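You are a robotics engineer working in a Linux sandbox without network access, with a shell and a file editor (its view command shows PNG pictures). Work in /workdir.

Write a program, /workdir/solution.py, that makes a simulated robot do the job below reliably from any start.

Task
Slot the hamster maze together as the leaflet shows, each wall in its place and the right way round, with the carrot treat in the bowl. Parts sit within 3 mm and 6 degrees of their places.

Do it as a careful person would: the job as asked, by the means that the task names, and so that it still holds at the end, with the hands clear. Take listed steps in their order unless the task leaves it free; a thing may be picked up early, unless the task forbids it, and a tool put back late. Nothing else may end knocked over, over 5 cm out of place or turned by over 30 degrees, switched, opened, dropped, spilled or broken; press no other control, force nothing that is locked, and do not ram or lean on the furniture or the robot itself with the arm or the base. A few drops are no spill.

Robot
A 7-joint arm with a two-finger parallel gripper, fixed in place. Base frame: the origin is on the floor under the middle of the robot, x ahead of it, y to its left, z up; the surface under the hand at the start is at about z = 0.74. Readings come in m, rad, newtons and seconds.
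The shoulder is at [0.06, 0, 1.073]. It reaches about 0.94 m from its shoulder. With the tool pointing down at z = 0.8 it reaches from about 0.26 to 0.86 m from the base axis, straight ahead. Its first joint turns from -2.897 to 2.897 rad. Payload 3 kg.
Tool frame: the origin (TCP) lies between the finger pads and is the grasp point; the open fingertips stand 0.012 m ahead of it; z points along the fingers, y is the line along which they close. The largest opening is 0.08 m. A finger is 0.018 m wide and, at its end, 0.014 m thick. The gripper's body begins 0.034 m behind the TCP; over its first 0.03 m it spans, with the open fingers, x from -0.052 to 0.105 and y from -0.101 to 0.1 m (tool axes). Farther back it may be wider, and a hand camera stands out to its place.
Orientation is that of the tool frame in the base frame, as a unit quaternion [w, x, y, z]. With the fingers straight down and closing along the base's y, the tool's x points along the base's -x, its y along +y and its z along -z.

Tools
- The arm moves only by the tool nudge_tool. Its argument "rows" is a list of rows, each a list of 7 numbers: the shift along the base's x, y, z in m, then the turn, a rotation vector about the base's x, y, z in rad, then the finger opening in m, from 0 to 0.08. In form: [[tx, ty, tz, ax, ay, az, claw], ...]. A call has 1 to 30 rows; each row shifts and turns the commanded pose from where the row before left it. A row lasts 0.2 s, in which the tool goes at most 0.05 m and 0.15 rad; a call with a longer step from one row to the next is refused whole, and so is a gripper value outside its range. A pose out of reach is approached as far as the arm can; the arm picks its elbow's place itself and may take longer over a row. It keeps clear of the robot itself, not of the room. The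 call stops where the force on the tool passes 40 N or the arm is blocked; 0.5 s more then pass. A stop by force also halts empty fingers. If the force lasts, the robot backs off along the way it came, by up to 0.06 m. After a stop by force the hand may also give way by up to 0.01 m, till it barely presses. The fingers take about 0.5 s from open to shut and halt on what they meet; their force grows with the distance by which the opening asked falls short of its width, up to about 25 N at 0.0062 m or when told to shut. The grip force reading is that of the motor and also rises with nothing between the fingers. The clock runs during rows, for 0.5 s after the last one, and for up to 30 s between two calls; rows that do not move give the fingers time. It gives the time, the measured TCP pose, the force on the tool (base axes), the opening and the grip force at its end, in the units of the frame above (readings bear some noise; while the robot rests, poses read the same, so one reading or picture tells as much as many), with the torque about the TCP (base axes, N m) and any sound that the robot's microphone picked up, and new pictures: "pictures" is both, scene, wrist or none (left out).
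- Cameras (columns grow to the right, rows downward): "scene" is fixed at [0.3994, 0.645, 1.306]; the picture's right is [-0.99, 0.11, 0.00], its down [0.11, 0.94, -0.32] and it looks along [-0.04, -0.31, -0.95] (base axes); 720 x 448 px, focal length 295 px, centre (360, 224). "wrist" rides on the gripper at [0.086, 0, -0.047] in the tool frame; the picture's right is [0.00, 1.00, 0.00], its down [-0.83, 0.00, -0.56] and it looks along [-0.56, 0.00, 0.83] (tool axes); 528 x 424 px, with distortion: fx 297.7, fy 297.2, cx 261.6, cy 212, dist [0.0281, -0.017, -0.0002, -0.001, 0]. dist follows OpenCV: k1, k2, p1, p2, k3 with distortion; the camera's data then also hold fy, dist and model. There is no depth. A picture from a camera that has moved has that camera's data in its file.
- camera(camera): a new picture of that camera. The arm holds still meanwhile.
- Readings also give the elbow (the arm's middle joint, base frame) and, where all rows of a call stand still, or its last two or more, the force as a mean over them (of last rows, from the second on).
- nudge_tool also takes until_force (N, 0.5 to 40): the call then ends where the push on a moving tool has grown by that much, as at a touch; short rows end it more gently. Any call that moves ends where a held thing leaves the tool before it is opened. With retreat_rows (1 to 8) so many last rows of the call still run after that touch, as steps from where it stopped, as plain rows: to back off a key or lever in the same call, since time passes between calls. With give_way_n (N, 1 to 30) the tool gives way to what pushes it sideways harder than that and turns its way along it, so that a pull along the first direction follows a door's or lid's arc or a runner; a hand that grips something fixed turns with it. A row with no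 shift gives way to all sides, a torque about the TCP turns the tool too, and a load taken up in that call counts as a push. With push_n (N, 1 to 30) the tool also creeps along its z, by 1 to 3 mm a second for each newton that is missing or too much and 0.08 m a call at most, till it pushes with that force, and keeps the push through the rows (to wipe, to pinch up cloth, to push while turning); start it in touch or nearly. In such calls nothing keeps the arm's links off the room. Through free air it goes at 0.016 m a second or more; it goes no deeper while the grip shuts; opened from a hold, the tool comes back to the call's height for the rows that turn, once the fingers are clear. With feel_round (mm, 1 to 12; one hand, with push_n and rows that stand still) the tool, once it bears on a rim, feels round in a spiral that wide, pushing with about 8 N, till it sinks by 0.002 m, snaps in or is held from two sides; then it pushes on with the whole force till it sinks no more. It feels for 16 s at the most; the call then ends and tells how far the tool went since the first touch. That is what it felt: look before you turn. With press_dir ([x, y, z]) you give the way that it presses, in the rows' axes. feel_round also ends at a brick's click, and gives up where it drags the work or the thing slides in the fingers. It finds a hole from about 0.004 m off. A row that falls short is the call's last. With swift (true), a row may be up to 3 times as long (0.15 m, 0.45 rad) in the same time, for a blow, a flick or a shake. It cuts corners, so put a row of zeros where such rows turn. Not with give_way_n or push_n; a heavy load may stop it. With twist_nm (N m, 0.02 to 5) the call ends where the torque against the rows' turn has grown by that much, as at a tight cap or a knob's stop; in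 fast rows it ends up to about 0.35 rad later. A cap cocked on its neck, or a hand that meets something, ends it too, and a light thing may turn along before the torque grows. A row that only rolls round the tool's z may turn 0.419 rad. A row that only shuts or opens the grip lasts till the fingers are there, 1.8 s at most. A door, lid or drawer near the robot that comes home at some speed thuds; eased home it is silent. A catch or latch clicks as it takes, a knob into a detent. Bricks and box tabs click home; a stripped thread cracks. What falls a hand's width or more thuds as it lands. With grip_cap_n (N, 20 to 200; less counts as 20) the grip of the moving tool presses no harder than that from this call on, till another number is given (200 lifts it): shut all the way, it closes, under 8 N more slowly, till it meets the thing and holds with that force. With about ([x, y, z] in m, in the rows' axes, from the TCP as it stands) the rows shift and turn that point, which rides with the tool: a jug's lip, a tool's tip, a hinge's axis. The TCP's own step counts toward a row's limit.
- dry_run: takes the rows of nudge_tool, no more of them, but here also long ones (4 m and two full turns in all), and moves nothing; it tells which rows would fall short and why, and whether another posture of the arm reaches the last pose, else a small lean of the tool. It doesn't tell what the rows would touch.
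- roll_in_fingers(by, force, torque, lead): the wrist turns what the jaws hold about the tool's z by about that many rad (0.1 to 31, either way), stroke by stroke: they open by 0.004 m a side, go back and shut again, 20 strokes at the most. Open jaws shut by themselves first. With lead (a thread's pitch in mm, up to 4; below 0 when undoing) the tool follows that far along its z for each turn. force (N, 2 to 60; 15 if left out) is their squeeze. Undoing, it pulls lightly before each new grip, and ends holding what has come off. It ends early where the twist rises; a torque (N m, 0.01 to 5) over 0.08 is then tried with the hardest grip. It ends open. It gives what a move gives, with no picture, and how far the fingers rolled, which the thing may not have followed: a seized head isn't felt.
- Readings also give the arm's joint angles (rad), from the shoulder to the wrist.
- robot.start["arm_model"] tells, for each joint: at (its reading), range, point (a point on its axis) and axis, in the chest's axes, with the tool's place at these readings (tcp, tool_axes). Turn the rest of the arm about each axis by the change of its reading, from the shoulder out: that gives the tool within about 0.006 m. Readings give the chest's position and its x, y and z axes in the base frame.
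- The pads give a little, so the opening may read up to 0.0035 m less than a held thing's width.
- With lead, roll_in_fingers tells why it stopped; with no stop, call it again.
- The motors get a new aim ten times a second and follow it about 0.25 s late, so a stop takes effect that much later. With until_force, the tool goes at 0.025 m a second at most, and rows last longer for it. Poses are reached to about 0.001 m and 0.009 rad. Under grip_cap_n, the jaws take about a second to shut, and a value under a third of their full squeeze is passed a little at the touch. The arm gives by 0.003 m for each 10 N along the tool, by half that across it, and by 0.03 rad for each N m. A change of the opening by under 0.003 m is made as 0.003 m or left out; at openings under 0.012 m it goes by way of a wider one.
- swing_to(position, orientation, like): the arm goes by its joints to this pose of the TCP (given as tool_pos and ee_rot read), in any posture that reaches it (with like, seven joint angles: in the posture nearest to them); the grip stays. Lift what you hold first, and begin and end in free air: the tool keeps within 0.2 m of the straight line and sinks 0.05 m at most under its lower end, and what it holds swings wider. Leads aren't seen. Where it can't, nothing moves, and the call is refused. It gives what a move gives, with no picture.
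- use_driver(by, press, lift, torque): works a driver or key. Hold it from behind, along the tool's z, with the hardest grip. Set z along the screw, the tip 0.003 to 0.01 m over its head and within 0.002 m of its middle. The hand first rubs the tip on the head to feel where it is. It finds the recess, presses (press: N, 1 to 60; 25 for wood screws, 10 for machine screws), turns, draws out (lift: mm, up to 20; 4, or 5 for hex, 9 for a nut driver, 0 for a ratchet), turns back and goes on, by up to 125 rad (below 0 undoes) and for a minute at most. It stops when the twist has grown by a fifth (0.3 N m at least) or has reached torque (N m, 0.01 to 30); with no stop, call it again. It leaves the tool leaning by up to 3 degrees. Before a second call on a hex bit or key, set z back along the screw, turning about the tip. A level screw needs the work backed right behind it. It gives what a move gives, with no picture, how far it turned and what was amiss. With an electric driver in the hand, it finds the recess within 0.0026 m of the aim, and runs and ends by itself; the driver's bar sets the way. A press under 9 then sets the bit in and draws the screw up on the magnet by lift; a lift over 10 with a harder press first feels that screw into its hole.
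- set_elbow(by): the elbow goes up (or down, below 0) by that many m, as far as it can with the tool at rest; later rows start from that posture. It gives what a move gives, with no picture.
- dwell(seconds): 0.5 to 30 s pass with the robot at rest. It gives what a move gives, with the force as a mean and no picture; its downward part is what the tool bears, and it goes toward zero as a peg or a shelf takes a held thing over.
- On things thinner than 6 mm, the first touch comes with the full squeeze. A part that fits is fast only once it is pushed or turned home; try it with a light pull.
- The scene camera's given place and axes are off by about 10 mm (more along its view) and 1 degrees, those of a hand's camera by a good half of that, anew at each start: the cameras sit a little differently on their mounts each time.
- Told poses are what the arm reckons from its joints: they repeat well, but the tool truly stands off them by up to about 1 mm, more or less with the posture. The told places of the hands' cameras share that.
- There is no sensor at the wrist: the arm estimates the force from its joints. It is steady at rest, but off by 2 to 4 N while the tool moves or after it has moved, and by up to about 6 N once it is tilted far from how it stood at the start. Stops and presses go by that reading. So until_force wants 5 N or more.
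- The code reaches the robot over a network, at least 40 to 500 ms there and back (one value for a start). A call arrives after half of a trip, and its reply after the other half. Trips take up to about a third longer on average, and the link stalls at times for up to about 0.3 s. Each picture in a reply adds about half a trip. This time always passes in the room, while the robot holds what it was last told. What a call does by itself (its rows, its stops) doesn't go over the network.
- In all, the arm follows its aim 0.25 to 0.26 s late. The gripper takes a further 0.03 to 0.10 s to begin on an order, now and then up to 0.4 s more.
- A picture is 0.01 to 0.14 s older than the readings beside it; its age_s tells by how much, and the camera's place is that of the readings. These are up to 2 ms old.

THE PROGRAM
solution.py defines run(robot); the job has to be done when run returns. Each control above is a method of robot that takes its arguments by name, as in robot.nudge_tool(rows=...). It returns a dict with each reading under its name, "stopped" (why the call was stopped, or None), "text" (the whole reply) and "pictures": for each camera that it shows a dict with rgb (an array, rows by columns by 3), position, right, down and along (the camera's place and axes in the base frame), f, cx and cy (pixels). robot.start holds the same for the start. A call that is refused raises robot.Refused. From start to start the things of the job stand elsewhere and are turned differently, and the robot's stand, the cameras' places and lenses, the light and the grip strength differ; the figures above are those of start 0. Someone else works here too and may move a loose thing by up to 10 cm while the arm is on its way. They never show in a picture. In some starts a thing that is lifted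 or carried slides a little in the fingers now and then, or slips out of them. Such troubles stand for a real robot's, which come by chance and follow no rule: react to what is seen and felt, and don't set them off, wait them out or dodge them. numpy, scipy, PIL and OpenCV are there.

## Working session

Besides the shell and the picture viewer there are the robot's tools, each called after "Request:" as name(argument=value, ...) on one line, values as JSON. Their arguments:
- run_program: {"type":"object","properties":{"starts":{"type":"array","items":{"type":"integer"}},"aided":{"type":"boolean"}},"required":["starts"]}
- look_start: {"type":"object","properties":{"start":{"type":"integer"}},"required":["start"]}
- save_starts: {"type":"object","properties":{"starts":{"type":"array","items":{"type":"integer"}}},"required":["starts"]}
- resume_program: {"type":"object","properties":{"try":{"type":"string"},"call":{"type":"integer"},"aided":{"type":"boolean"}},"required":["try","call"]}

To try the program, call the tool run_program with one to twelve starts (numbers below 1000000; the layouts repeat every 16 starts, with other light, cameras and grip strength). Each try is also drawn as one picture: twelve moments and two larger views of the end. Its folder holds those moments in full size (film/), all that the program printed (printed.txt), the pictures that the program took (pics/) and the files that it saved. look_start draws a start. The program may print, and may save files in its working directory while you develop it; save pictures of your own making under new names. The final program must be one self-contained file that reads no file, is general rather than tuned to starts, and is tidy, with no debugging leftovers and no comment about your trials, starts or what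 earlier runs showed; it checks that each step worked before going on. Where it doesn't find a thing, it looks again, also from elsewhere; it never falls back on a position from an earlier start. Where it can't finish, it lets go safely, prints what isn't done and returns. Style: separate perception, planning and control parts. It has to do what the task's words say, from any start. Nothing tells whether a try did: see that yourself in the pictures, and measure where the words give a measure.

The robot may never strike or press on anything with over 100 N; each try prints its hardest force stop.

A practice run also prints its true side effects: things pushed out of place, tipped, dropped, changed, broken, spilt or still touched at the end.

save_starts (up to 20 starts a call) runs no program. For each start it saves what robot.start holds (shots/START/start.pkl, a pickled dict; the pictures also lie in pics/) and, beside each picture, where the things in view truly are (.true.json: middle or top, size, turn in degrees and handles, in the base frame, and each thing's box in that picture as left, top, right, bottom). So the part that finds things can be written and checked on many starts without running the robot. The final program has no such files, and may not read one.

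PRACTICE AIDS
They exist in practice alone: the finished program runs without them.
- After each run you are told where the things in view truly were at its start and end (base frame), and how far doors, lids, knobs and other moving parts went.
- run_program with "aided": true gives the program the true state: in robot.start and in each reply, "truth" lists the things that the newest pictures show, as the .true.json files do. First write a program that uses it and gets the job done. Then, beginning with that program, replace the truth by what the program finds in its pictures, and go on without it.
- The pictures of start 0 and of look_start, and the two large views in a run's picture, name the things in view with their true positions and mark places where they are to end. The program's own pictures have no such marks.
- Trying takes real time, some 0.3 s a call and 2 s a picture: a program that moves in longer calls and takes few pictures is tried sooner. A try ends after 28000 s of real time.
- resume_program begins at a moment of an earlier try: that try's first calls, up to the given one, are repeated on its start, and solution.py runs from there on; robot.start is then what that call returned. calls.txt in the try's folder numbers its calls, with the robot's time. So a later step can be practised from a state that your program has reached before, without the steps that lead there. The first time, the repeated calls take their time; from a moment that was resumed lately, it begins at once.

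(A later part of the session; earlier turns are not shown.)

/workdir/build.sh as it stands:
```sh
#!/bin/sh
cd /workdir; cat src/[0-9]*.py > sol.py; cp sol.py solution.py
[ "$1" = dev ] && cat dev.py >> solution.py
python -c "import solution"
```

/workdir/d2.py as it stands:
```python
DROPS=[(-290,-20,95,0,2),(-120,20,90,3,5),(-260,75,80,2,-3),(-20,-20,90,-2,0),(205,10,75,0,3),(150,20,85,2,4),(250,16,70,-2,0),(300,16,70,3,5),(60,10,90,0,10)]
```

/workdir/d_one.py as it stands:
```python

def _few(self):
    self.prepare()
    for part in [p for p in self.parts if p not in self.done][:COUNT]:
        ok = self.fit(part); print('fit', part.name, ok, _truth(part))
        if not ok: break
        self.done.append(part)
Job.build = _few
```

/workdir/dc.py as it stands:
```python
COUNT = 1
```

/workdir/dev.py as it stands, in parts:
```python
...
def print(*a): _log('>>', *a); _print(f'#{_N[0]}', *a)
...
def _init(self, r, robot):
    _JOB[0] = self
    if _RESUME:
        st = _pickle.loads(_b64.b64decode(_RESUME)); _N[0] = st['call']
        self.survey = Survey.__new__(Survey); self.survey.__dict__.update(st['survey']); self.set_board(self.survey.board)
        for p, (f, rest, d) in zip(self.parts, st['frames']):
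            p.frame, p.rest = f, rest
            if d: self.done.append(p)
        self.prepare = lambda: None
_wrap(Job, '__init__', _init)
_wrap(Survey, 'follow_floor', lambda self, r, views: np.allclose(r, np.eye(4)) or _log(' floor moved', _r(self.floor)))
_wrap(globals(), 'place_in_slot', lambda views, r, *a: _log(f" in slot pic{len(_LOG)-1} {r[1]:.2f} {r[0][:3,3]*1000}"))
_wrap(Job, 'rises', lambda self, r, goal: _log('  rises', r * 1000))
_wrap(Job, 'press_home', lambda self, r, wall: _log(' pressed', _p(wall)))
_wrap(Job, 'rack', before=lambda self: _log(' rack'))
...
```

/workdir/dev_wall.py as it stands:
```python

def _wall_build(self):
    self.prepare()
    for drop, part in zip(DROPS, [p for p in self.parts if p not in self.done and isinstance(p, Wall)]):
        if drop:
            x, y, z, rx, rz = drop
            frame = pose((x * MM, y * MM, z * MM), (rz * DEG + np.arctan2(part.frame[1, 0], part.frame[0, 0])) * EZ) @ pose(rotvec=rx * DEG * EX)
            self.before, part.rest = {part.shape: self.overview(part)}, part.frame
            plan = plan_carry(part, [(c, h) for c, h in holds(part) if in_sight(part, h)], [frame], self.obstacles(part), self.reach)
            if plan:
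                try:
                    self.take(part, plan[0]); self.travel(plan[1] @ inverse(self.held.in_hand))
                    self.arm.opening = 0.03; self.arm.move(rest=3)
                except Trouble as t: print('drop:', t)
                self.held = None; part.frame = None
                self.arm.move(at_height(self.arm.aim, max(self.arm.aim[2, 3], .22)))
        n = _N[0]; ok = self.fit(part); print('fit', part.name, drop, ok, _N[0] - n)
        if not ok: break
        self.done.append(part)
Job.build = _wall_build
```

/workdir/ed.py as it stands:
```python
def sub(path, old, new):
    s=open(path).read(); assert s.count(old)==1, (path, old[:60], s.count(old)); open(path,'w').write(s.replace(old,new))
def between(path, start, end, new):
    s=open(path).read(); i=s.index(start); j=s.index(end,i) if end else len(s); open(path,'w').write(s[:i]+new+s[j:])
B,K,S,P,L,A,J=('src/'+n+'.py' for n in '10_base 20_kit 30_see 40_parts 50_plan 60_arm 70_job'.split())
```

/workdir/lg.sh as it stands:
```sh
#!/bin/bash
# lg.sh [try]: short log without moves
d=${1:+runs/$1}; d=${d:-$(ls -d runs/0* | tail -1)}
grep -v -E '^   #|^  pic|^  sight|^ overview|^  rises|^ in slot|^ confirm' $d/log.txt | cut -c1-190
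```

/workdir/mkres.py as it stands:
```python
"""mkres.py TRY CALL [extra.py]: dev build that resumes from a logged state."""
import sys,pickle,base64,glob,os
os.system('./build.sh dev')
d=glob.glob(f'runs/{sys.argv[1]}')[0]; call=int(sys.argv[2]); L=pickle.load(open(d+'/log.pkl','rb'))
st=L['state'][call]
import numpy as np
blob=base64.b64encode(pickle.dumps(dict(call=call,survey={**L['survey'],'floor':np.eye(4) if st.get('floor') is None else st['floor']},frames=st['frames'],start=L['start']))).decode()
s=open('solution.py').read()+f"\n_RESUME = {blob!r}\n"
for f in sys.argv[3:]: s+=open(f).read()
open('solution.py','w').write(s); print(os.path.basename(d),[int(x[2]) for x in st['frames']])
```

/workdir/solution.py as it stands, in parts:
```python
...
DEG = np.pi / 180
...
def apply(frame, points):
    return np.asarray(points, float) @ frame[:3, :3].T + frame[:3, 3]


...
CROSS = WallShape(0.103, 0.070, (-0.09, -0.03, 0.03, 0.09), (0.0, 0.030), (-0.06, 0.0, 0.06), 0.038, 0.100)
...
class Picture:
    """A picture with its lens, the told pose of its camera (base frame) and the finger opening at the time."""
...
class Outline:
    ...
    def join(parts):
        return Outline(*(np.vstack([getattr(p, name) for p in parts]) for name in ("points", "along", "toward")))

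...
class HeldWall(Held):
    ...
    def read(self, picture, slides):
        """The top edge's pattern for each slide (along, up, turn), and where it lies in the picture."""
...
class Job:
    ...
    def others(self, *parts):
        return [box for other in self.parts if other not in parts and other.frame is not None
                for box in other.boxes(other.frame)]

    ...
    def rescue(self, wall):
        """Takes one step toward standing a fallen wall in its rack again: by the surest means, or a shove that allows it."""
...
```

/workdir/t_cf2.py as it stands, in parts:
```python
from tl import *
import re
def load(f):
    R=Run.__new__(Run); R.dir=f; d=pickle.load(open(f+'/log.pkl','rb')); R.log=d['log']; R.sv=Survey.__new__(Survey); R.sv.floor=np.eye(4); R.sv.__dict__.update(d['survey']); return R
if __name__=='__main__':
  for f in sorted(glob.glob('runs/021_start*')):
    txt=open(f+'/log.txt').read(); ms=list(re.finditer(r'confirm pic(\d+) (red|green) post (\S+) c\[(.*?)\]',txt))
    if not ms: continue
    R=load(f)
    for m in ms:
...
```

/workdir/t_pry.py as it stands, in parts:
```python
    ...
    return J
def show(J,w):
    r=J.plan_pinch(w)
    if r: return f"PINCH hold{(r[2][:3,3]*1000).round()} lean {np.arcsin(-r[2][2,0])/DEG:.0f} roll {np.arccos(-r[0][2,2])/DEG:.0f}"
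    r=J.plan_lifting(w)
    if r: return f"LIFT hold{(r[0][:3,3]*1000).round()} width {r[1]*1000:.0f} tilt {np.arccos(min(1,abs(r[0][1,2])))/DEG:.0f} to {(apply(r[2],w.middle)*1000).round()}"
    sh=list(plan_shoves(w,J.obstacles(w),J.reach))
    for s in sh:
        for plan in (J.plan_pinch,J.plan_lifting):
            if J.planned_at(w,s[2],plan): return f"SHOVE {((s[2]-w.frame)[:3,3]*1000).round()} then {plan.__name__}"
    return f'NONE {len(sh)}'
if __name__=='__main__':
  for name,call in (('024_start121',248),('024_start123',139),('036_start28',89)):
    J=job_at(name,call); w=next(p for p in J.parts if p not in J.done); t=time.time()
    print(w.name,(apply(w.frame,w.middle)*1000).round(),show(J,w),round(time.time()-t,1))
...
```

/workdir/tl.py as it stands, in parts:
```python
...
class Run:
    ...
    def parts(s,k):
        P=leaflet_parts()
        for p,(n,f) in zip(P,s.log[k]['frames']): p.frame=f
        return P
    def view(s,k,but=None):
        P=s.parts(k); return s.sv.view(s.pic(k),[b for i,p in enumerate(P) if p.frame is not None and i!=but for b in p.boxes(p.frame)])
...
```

```bash
cd /workdir; python - <<'EOF'
from ed import *
between('t_pry.py', 'def show(J,w):', "if __name__", '''def show(J,w):
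    out=[]; J.before={CROSS:None}
    J.pinch=lambda w,*r: out.append(f"PINCH hold{(r[2][:3,3]*1000).round()} lean {np.arcsin(-r[2][2,0])/DEG:.0f} roll {np.arccos(-r[0][2,2])/DEG:.0f}")
    J.lay_on_trestle=lambda w,*r: out.append(f"LIFT hold{(r[0][:3,3]*1000).round()} width {r[1]*1000:.0f} tilt {np.arccos(min(1,abs(r[0][1,2])))/DEG:.0f} to {(apply(r[2],w.middle)*1000).round()}")
    def shove(w,a,b,end):
        out.append(f"SHOVE {((end-w.frame)[:3,3]*1000).round()}")
        if len(out)<3: w.frame=end; J.rescue(w)
    J.shove=shove; f=w.frame
    try: J.rescue(w)
    except Trouble as t: out.append(str(t))
    w.frame=f
    return ' -> '.join(out)
''')
s=open('mkres.py').read()
s=s.replace("blob=base64", '''import re
before=None; txt=open(d+'/log.txt').read(); txt=txt[:txt.index(f'#{max(n for n in map(int,re.findall(r"#(\\d+) ",txt)) if n<=call)} ')]
if 'wall' in txt[txt.rindex('== '):].split('\\n')[0] and ' take' in txt[txt.rindex('== '):]:
    ks=[int(k) for k in re.findall(r'overview pics (\\d+) (\\d+)',txt[:txt.rindex(' take')])[-1]]
    n=int(re.search(r'#(\\d+) ',txt[txt.rindex(' take'):]).group(1))
    before=dict(logs=[L['log'][k] for k in ks],frames=L['state'][n-1]['frames']); print('before',ks)
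blob=base64''').replace("dict(call=call,","dict(before=before,call=call,")
open('mkres.py','w').write(s)
sub('dev.py', "        self.prepare = lambda: None\n", """        self.prepare = lambda: None
        if st.get('before'):
            k = next(k for k, p in enumerate(self.parts) if p not in self.done); w = self.parts[k]; w.rest = st['before']['frames'][k][0]
            pics = [Picture({**l['pictures']['wrist'], 'rgb': cv2.imdecode(l['pictures']['wrist']['rgb'], 1)}, l['gap']) for l in st['before']['logs']]
            self.before = {w.shape: [self.survey.view(p, self.others(w)) for p in pics]}
""")
EOF
grep -n "def pic" -A4 tl.py; ./build.sh; python t_pry.py; python mkres.py 024_start121 248 d_one.py dc.py; ls -la solution.py
```

```text
14:    def pic(s,k):
15-        e=s.log[k]; p=dict(list(e['pictures'].values())[0]); p['rgb']=cv2.imdecode(p['rgb'],1); return Picture(p,e['gap'])
16-    def parts(s,k):
17-        P=leaflet_parts()
18-        for p,(n,f) in zip(P,s.log[k]['frames']): p.frame=f
brown cross wall [187.  28.   3.] SHOVE [ 0. 25.  0.] -> LIFT hold[ 96. -12.  35.] width 70 tilt 0 to [-118.   11.   72.] 62.9
green long wall [-314.   53.    0.] LIFT hold[-122.  -12.   20.] width 23 tilt 0 to [275. -62.  56.] 11.7
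blue long wall [-291.   -6.   23.] SHOVE [-25.  -1.   0.] -> PINCH hold[-133.    0.   62.] lean -0 roll 5 35.4
SHOVE [25.  1.  0.] -> PINCH hold[128.   0.  62.] lean 15 roll 24
SHOVE [25.  1.  0.] -> PINCH hold[133.   0.  62.] lean -0 roll 19
before [79, 80]
024_start121 [1, 1, 1, 1, 1, 1, 1, 1, 1, 0, 0, 0, 0]
-rw-r--r-- 1 agent agent 1113797 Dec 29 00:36 solution.py
```

Request:
resume_program(try="024_start121", call=248, aided=true)

```text
start 121: the program ran to its end; ended at 604 s after 72 calls; force stops 0; side effects: none; picture: runs/038_start121/film.png
truly, at the start (base frame, m): green long wall middle [0.317, 0.566, 0.79], turned -45.0 degrees; yellow long wall middle [0.388, 0.637, 0.79], turned -45.0 degrees; blue long wall middle [0.282, 0.531, 0.79], turned -45.0 degrees; brown long wall middle [0.353, 0.602, 0.79], turned -45.0 degrees; brown cross wall middle [0.698, 0.193, 0.784], turned -45.0 degrees; red cross wall middle [0.762, 0.129, 0.784], turned -45.0 degrees; white cross wall middle [0.666, 0.225, 0.784], turned -45.0 degrees; pink cross wall middle [0.73, 0.161, 0.784], turned -45.0 degrees; brown cross wall middle [0.793, 0.098, 0.784], turned -45.0 degrees; green marker post middle [0.192, 0.522, 0.809], turned -45.0 degrees; red marker post middle [0.235, 0.479, 0.809], turned -45.0 degrees; treat bowl middle [0.286, 0.403, 0.762], turned -90.0 degrees; carrot treat middle [0.572, 0.018, 0.747], turned -101.0 degrees
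truly, at the end (base frame, m): green long wall middle [0.468, 0.288, 0.794], turned -45.0 degrees; yellow long wall middle [0.511, 0.331, 0.794], turned -45.0 degrees; blue long wall middle [0.553, 0.373, 0.794], turned -45.0 degrees; brown long wall middle [0.596, 0.416, 0.794], turned -45.0 degrees; brown cross wall middle [0.447, 0.437, 0.8], turned -45.0 degrees; red cross wall middle [0.489, 0.394, 0.8], turned -45.0 degrees; white cross wall middle [0.532, 0.352, 0.8], turned -45.0 degrees; pink cross wall middle [0.73, 0.161, 0.784], turned -45.0 degrees; brown cross wall middle [0.617, 0.267, 0.8], turned -45.0 degrees; green marker post middle [0.192, 0.522, 0.809], turned -45.0 degrees; red marker post middle [0.235, 0.479, 0.809], turned -45.0 degrees; treat bowl middle [0.553, 0.246, 0.766], turned -91.0 degrees; carrot treat middle [0.554, 0.246, 0.765], turned -143.0 degrees; maze floor middle [0.524, 0.345, 0.757], turned -45.0 degrees; hamster maze work board middle [0.5, 0.349, 0.752], turned -45.0 degrees; leaflet middle [0.733, 0.601, 0.873], turned -33.0 degrees
#320 fit brown cross wall True TRUE c[120.   11.2  34.3] yaw -0 tilt 0 z[ 0. 70.]
#320 Not in place: pink cross wall, red post, green post.
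calls [72] pics 20 real 319
```

```bash
cd /workdir; ./lg.sh
```

```text
== brown cross wall (call 248)
 shove c[186.6  28.2   2.9] yaw 89.5 roll -91.8 pitch -0.3 to c[186.8  53.2   2.9] yaw 89.5 roll -91.8 pitch -0.3 tool [ 206.4 -100.     6.9] [180.   -0.8   0. ]
 locate pic1 0.68 c[183.5  53.3   0.5] yaw 91.3 roll -91.4 pitch 0.1
 trestle hold[ 96. -12.  35.] width 70 tilt 0 to c[-118.   11.   72.] yaw 90.0 roll -90.0 pitch -0.0
 locate pic4 0.67 c[-118.2   11.    74.1] yaw -90.1 roll 92.8 pitch 0.3
 pinch c[-118.2   11.    74.1] yaw -90.1 roll 92.8 pitch 0.3 TRUE c[-119.    11.2   71.4] yaw -1 tilt 90 z[70. 74.] hold[ 0.  0. 59.] roll 57
 rack
 take c[185.   17.5  19. ] yaw -90.0 roll 0.0 pitch -0.0 hold [ 5.  0. 50.] lean -0 TRUE c[184.3  17.5  18.3] yaw -0 tilt 0 z[-16.  54.]
>> fit brown cross wall True TRUE c[120.   11.2  34.3] yaw -0 tilt 0 z[ 0. 70.]
>> Not in place: pink cross wall, red post, green post.
```

```bash
cd /workdir; python mkres.py 024_start123 139 d_one.py dc.py
```

```text
before [42, 43]
024_start123 [1, 1, 1, 1, 0, 0, 0, 0, 0, 0, 0, 0, 0]
```

Request:
resume_program(try="024_start123", call=139, aided=true)

```text
start 123: the program ran to its end; ended at 420 s after 77 calls; force stops 0; side effects: none; picture: runs/039_start123/film.png
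truly, at the start (base frame, m): green long wall middle [0.317, 0.566, 0.79], turned -45.0 degrees; yellow long wall middle [0.388, 0.637, 0.79], turned -45.0 degrees; blue long wall middle [0.282, 0.531, 0.79], turned -45.0 degrees; brown long wall middle [0.353, 0.602, 0.79], turned -45.0 degrees; brown cross wall middle [0.698, 0.193, 0.784], turned -45.0 degrees; red cross wall middle [0.762, 0.129, 0.784], turned -45.0 degrees; white cross wall middle [0.666, 0.225, 0.784], turned -45.0 degrees; pink cross wall middle [0.73, 0.161, 0.784], turned -45.0 degrees; brown cross wall middle [0.793, 0.098, 0.784], turned -45.0 degrees; green marker post middle [0.192, 0.522, 0.809], turned -45.0 degrees; red marker post middle [0.235, 0.479, 0.809], turned -45.0 degrees; treat bowl middle [0.256, 0.433, 0.762], turned -34.0 degrees; carrot treat middle [0.477, 0.153, 0.756], turned -30.0 degrees; maze floor middle [0.524, 0.344, 0.757], turned -45.0 degrees
truly, at the end (base frame, m): green long wall middle [0.469, 0.289, 0.794], turned -45.0 degrees; yellow long wall middle [0.387, 0.636, 0.79], turned -45.0 degrees; blue long wall middle [0.553, 0.373, 0.794], turned -45.0 degrees; brown long wall middle [0.595, 0.416, 0.794], turned -45.0 degrees; brown cross wall middle [0.698, 0.193, 0.784], turned -45.0 degrees; red cross wall middle [0.761, 0.129, 0.784], turned -45.0 degrees; white cross wall middle [0.666, 0.225, 0.784], turned -45.0 degrees; pink cross wall middle [0.729, 0.161, 0.784], turned -45.0 degrees; green marker post middle [0.192, 0.522, 0.809], turned -45.0 degrees; red marker post middle [0.235, 0.479, 0.809], turned -45.0 degrees; treat bowl middle [0.553, 0.247, 0.766], turned -113.0 degrees; carrot treat middle [0.553, 0.246, 0.765], turned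 -45.0 degrees; hamster maze work board middle [0.5, 0.349, 0.752], turned -45.0 degrees; maze floor middle [0.524, 0.345, 0.757], turned -45.0 degrees
#216 fit green long wall True TRUE c[  0.2 -77.7  28.9] yaw 0 tilt 0 z[-12.  70.]
#216 Not in place: yellow long wall, white cross wall, red cross wall, brown cross wall, brown cross wall, pink cross wall, red post, green post.
calls [77] pics 22 real 231
```

```bash
cd /workdir; ./lg.sh
```

```text
== green long wall (call 139)
 trestle hold[-121.5  -12.    20. ] width 23 tilt 0 to c[275. -62.  56.] yaw 180.0 roll -90.0 pitch -0.0
 locate pic4 0.72 c[275.3 -61.2  56.1] yaw 179.7 roll -89.5 pitch -0.1
 pinch c[275.3 -61.2  56.1] yaw 179.7 roll -89.5 pitch -0.1 TRUE c[275.2 -61.3  56. ] yaw 180 tilt 90 z[54. 58.] hold[-30.   0.  62.] roll 53
 rack
 take c[-303.3   11.    25. ] yaw 0.0 roll 0.0 pitch -0.0 hold [ 0.  0. 62.] lean -0 TRUE c[-304.    11.2   24.9] yaw 0 tilt 0 z[-16.  66.]
>> fit green long wall True TRUE c[  0.2 -77.7  28.9] yaw 0 tilt 0 z[-12.  70.]
>> Not in place: yellow long wall, white cross wall, red cross wall, brown cross wall, brown cross wall, pink cross wall, red post, green post.
```

```bash
cd /workdir; python mkres.py 013_start28 67 dev_wall.py d2.py
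```

```text
013_start28 [1, 1, 0, 0, 0, 0, 0, 0, 0, 0, 0, 0, 0]
```

Request:
resume_program(try="013_start28", call=67, aided=true)

```text
start 28: the program ran to its end; ended at 622 s after 214 calls; force stops 0; side effects: none; picture: runs/040_start28/film.png
truly, at the start (base frame, m): green long wall middle [0.353, 0.602, 0.79], turned -45.0 degrees; yellow long wall middle [0.424, 0.672, 0.79], turned -45.0 degrees; blue long wall middle [0.317, 0.566, 0.79], turned -45.0 degrees; brown long wall middle [0.388, 0.637, 0.79], turned -45.0 degrees; brown cross wall middle [0.733, 0.228, 0.784], turned -45.0 degrees; red cross wall middle [0.797, 0.165, 0.784], turned -45.0 degrees; white cross wall middle [0.701, 0.26, 0.784], turned -45.0 degrees; pink cross wall middle [0.765, 0.197, 0.784], turned -45.0 degrees; brown cross wall middle [0.829, 0.133, 0.784], turned -45.0 degrees; green marker post middle [0.228, 0.557, 0.809], turned -45.0 degrees; red marker post middle [0.27, 0.515, 0.809], turned -45.0 degrees; treat bowl middle [0.329, 0.421, 0.762], turned -71.0 degrees; carrot treat middle [0.537, 0.176, 0.756], turned 49.0 degrees; maze floor middle [0.559, 0.38, 0.757], turned -45.0 degrees; hamster maze work board middle [0.535, 0.384, 0.752], turned -45.0 degrees
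truly, at the end (base frame, m): green long wall middle [0.354, 0.603, 0.79], turned -45.0 degrees; yellow long wall middle [0.424, 0.673, 0.79], turned -45.0 degrees; blue long wall middle [0.589, 0.409, 0.794], turned -45.0 degrees; brown long wall middle [0.337, 0.555, 0.765], turned -44.0 degrees; brown cross wall middle [0.734, 0.229, 0.784], turned -45.0 degrees; red cross wall middle [0.797, 0.165, 0.784], turned -45.0 degrees; white cross wall middle [0.702, 0.26, 0.784], turned -45.0 degrees; pink cross wall middle [0.765, 0.197, 0.784], turned -45.0 degrees; brown cross wall middle [0.829, 0.133, 0.784], turned -45.0 degrees; green marker post middle [0.228, 0.558, 0.809], turned -47.0 degrees; red marker post middle [0.271, 0.516, 0.809], turned -45.0 degrees; treat bowl middle [0.589, 0.281, 0.766], turned -72.0 degrees; hamster maze work board middle [0.536, 0.384, 0.752], turned -45.0 degrees; maze floor middle [0.56, 0.38, 0.757], turned -45.0 degrees; leaflet middle [0.772, 0.631, 0.873], turned -48.0 degrees
#141 fit blue long wall (-290, -20, 95, 0, 2) True 61
#180 brown long wall: the brown long wall can't be reached
#190 brown long wall: the brown long wall can't be reached
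#200 brown long wall: the brown long wall can't be reached
#210 brown long wall: the brown long wall can't be reached
#221 brown long wall: the brown long wall can't be reached
#257 brown long wall: the brown long wall is not where it was put
#281 fit brown long wall (-120, 20, 90, 3, 5) False 127
#281 Not in place: brown long wall, green long wall, yellow long wall, white cross wall, red cross wall, brown cross wall, brown cross wall, pink cross wall, red post, green post.
calls [74, 127] pics 73 real 603
```

```bash
cd /workdir; ./lg.sh
```

```text
 take c[-302.7  -39.    25. ] yaw 0.0 roll 0.0 pitch -0.0 hold [40.  0. 62.] lean -0 TRUE c[-302.9  -40.    24.8] yaw 0 tilt 0 z[-16.  66.]
== blue long wall (call 80)
 search pic4 c[-291.6   -7.    20.7] yaw 0.5 roll -23.2 pitch -1.7
 locate pic6 0.57 c[-290.    -6.8   22.3] yaw 1.3 roll -17.7 pitch 0.1
 found pic6 c[-290.    -6.8   22.3] yaw 1.3 roll -17.7 pitch 0.1 TRUE c[-289.6   -6.7   22.8] yaw 1 tilt 19 z[-16.  63.]
 pinch c[-290.    -6.8   22.3] yaw 1.3 roll -17.7 pitch 0.1 TRUE c[-289.6   -6.7   22.8] yaw 1 tilt 19 z[-16.  63.] hold[133.   0.  62.] roll 6
 rack
 take c[-303.9  -39.    25. ] yaw 0.0 roll 0.0 pitch -0.0 hold [40.  0. 62.] lean -0 TRUE c[-303.6  -37.8   24.8] yaw 0 tilt 0 z[-16.  66.]
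>> fit blue long wall (-290, -20, 95, 0, 2) True 61
 take c[-302.8   61.    25. ] yaw 0.0 roll 0.0 pitch -0.0 hold [ 0.  0. 62.] lean -0 TRUE c[-303.1   61.9   24.8] yaw 0 tilt 0 z[-16.  66.]
== brown long wall (call 154)
 search pic28 c[-106.9  -36.7   19.4] yaw -170.3 roll 83.2 pitch -8.2
 locate pic30 0.48 c[-115.4  -32.6   12.4] yaw -173.2 roll -105.8 pitch -1.7
 found pic30 c[-115.4  -32.6   12.4] yaw -173.2 roll -105.8 pitch -1.7 TRUE c[-114.8  -31.1    2. ] yaw 6 tilt 90 z[0. 4.]
 shove c[-115.4  -32.6   12.4] yaw -173.2 roll -105.8 pitch -1.7 to c[-194.9  -42.1   12.4] yaw -173.2 roll -105.8 pitch -1.7 tool [ 42.7 -25.7  13.6] [ 134.6 -119.5    0. ]
 locate pic34 0.67 c[-195.3  -36.1    4. ] yaw 4.5 roll 86.9 pitch -0.7
 shove c[-195.3  -36.1    4. ] yaw 4.5 roll 86.9 pitch -0.7 to c[-275.1  -42.3    4. ] yaw 4.5 roll 86.9 pitch -0.7 tool [-37.8 -23.8  13.6] [ 132.1 -122.2    0. ]
 locate pic36 0.68 c[-275.5  -41.2    3.6] yaw -175.7 roll -85.4 pitch 0.2
>> brown long wall: the brown long wall can't be reached
 search pic38 c[-271.3  -35.4    5.1] yaw -176.0 roll 90.1 pitch -3.7
 locate pic40 0.70 c[-275.6  -41.1    3.5] yaw 4.3 roll 85.5 pitch -0.1
 found pic40 c[-275.6  -41.1    3.5] yaw 4.3 roll 85.5 pitch -0.1 TRUE c[-275.3  -40.6    0.8] yaw 4 tilt 88 z[-3.  4.]
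>> brown long wall: the brown long wall can't be reached
 search pic42 c[-271.5  -39.5   13. ] yaw 1.1 roll -87.8 pitch -0.3
 locate pic44 0.69 c[-275.5  -41.1    3.6] yaw 4.2 roll 85.4 pitch -0.3
 found pic44 c[-275.5  -41.1    3.6] yaw 4.2 roll 85.4 pitch -0.3 TRUE c[-275.3  -40.6    0.8] yaw 4 tilt 88 z[-3.  4.]
>> brown long wall: the brown long wall can't be reached
 search pic46 c[-271.   -38.9   13. ] yaw 2.6 roll 89.6 pitch 0.5
 locate pic48 0.70 c[-275.5  -41.1    3.6] yaw 4.2 roll 85.4 pitch -0.2
 found pic48 c[-275.5  -41.1    3.6] yaw 4.2 roll 85.4 pitch -0.2 TRUE c[-275.3  -40.6    0.8] yaw 4 tilt 88 z[-3.  4.]
>> brown long wall: the brown long wall can't be reached
 search pic50 c[-271.   -39.1   12.3] yaw -178.3 roll -87.3 pitch -0.1
 locate pic52 0.70 c[-275.5  -41.1    3.5] yaw 4.2 roll 85.4 pitch -0.2
 found pic52 c[-275.5  -41.1    3.5] yaw 4.2 roll 85.4 pitch -0.2 TRUE c[-275.3  -40.6    0.8] yaw 4 tilt 88 z[-3.  4.]
>> brown long wall: the brown long wall can't be reached
 search pic54 c[-273.1  -33.3    6.1] yaw 5.3 roll -93.2 pitch 2.9
 locate pic56 0.66 c[-275.5  -40.7    1.3] yaw -175.7 roll -87.6 pitch 0.2
 found pic56 c[-275.5  -40.7    1.3] yaw -175.7 roll -87.6 pitch 0.2 TRUE c[-275.3  -40.6    0.8] yaw 4 tilt 88 z[-3.  4.]
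 shove c[-275.5  -40.7    1.3] yaw -175.7 roll -87.6 pitch 0.2 to c[-215.7  -36.2    1.3] yaw -175.7 roll -87.6 pitch 0.2 tool [-432.2  -64.8    5.4] [ 132.  -122.4    0. ]
 locate pic58 0.45 c[-281.7  -40.7    2.7] yaw -175.5 roll -87.1 pitch 0.5
 shove c[-281.7  -40.7    2.7] yaw -175.5 roll -87.1 pitch 0.5 to c[-221.9  -36.     2.7] yaw -175.5 roll -87.1 pitch 0.5 tool [-438.2  -65.3    6.1] [ 132.2 -122.2    0. ]
 locate pic60 0.49 c[-285.9  -41.3    3.8] yaw 4.6 roll 87.1 pitch -0.1
 shove c[-285.9  -41.3    3.8] yaw 4.6 roll 87.1 pitch -0.1 to c[-260.9  -39.3    3.8] yaw 4.6 roll 87.1 pitch -0.1 tool [-442.4  -66.2    8.2] [ 132.3 -122.1    0. ]
 locate pic62 0.37 c[-254.6  -38.6    3.1] yaw 4.6 roll -92.8 pitch -0.3
 locate pic64 0.33 c[-257.   -38.5    2.3] yaw 4.6 roll -92.6 pitch -0.4
>> brown long wall: the brown long wall is not where it was put
 search pic66 c[-220.6  -35.9    9.7] yaw -176.5 roll 85.5 pitch -3.1
 locate pic68 0.70 c[-226.3  -36.4    3.5] yaw 4.5 roll 87.0 pitch -0.6
 found pic68 c[-226.3  -36.4    3.5] yaw 4.5 roll 87.0 pitch -0.6 TRUE c[-226.5  -35.6    0.9] yaw 4 tilt 90 z[-2.  4.]
 shove c[-226.3  -36.4    3.5] yaw 4.5 roll 87.0 pitch -0.6 to c[-306.1  -42.7    3.5] yaw 4.5 roll 87.0 pitch -0.6 tool [-66.9 -48.6  13.6] [ 132.1 -122.2    0. ]
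 locate pic70 0.72 c[-305.8  -34.2   -0.2] yaw -179.4 roll -90.1 pitch -0.2
 shove c[-305.8  -34.2   -0.2] yaw -179.4 roll -90.1 pitch -0.2 to c[-280.8  -33.9   -0.2] yaw -179.4 roll -90.1 pitch -0.2 tool [-463.5  -60.4    4.1] [ 127.9 -126.6    0. ]
 locate pic72 0.70 c[-280.7  -33.9    2.5] yaw 1.1 roll 87.1 pitch 0.1
>> fit brown long wall (-120, 20, 90, 3, 5) False 127
>> Not in place: brown long wall, green long wall, yellow long wall, white cross wall, red cross wall, brown cross wall, brown cross wall, pink cross wall, red post, green post.
```

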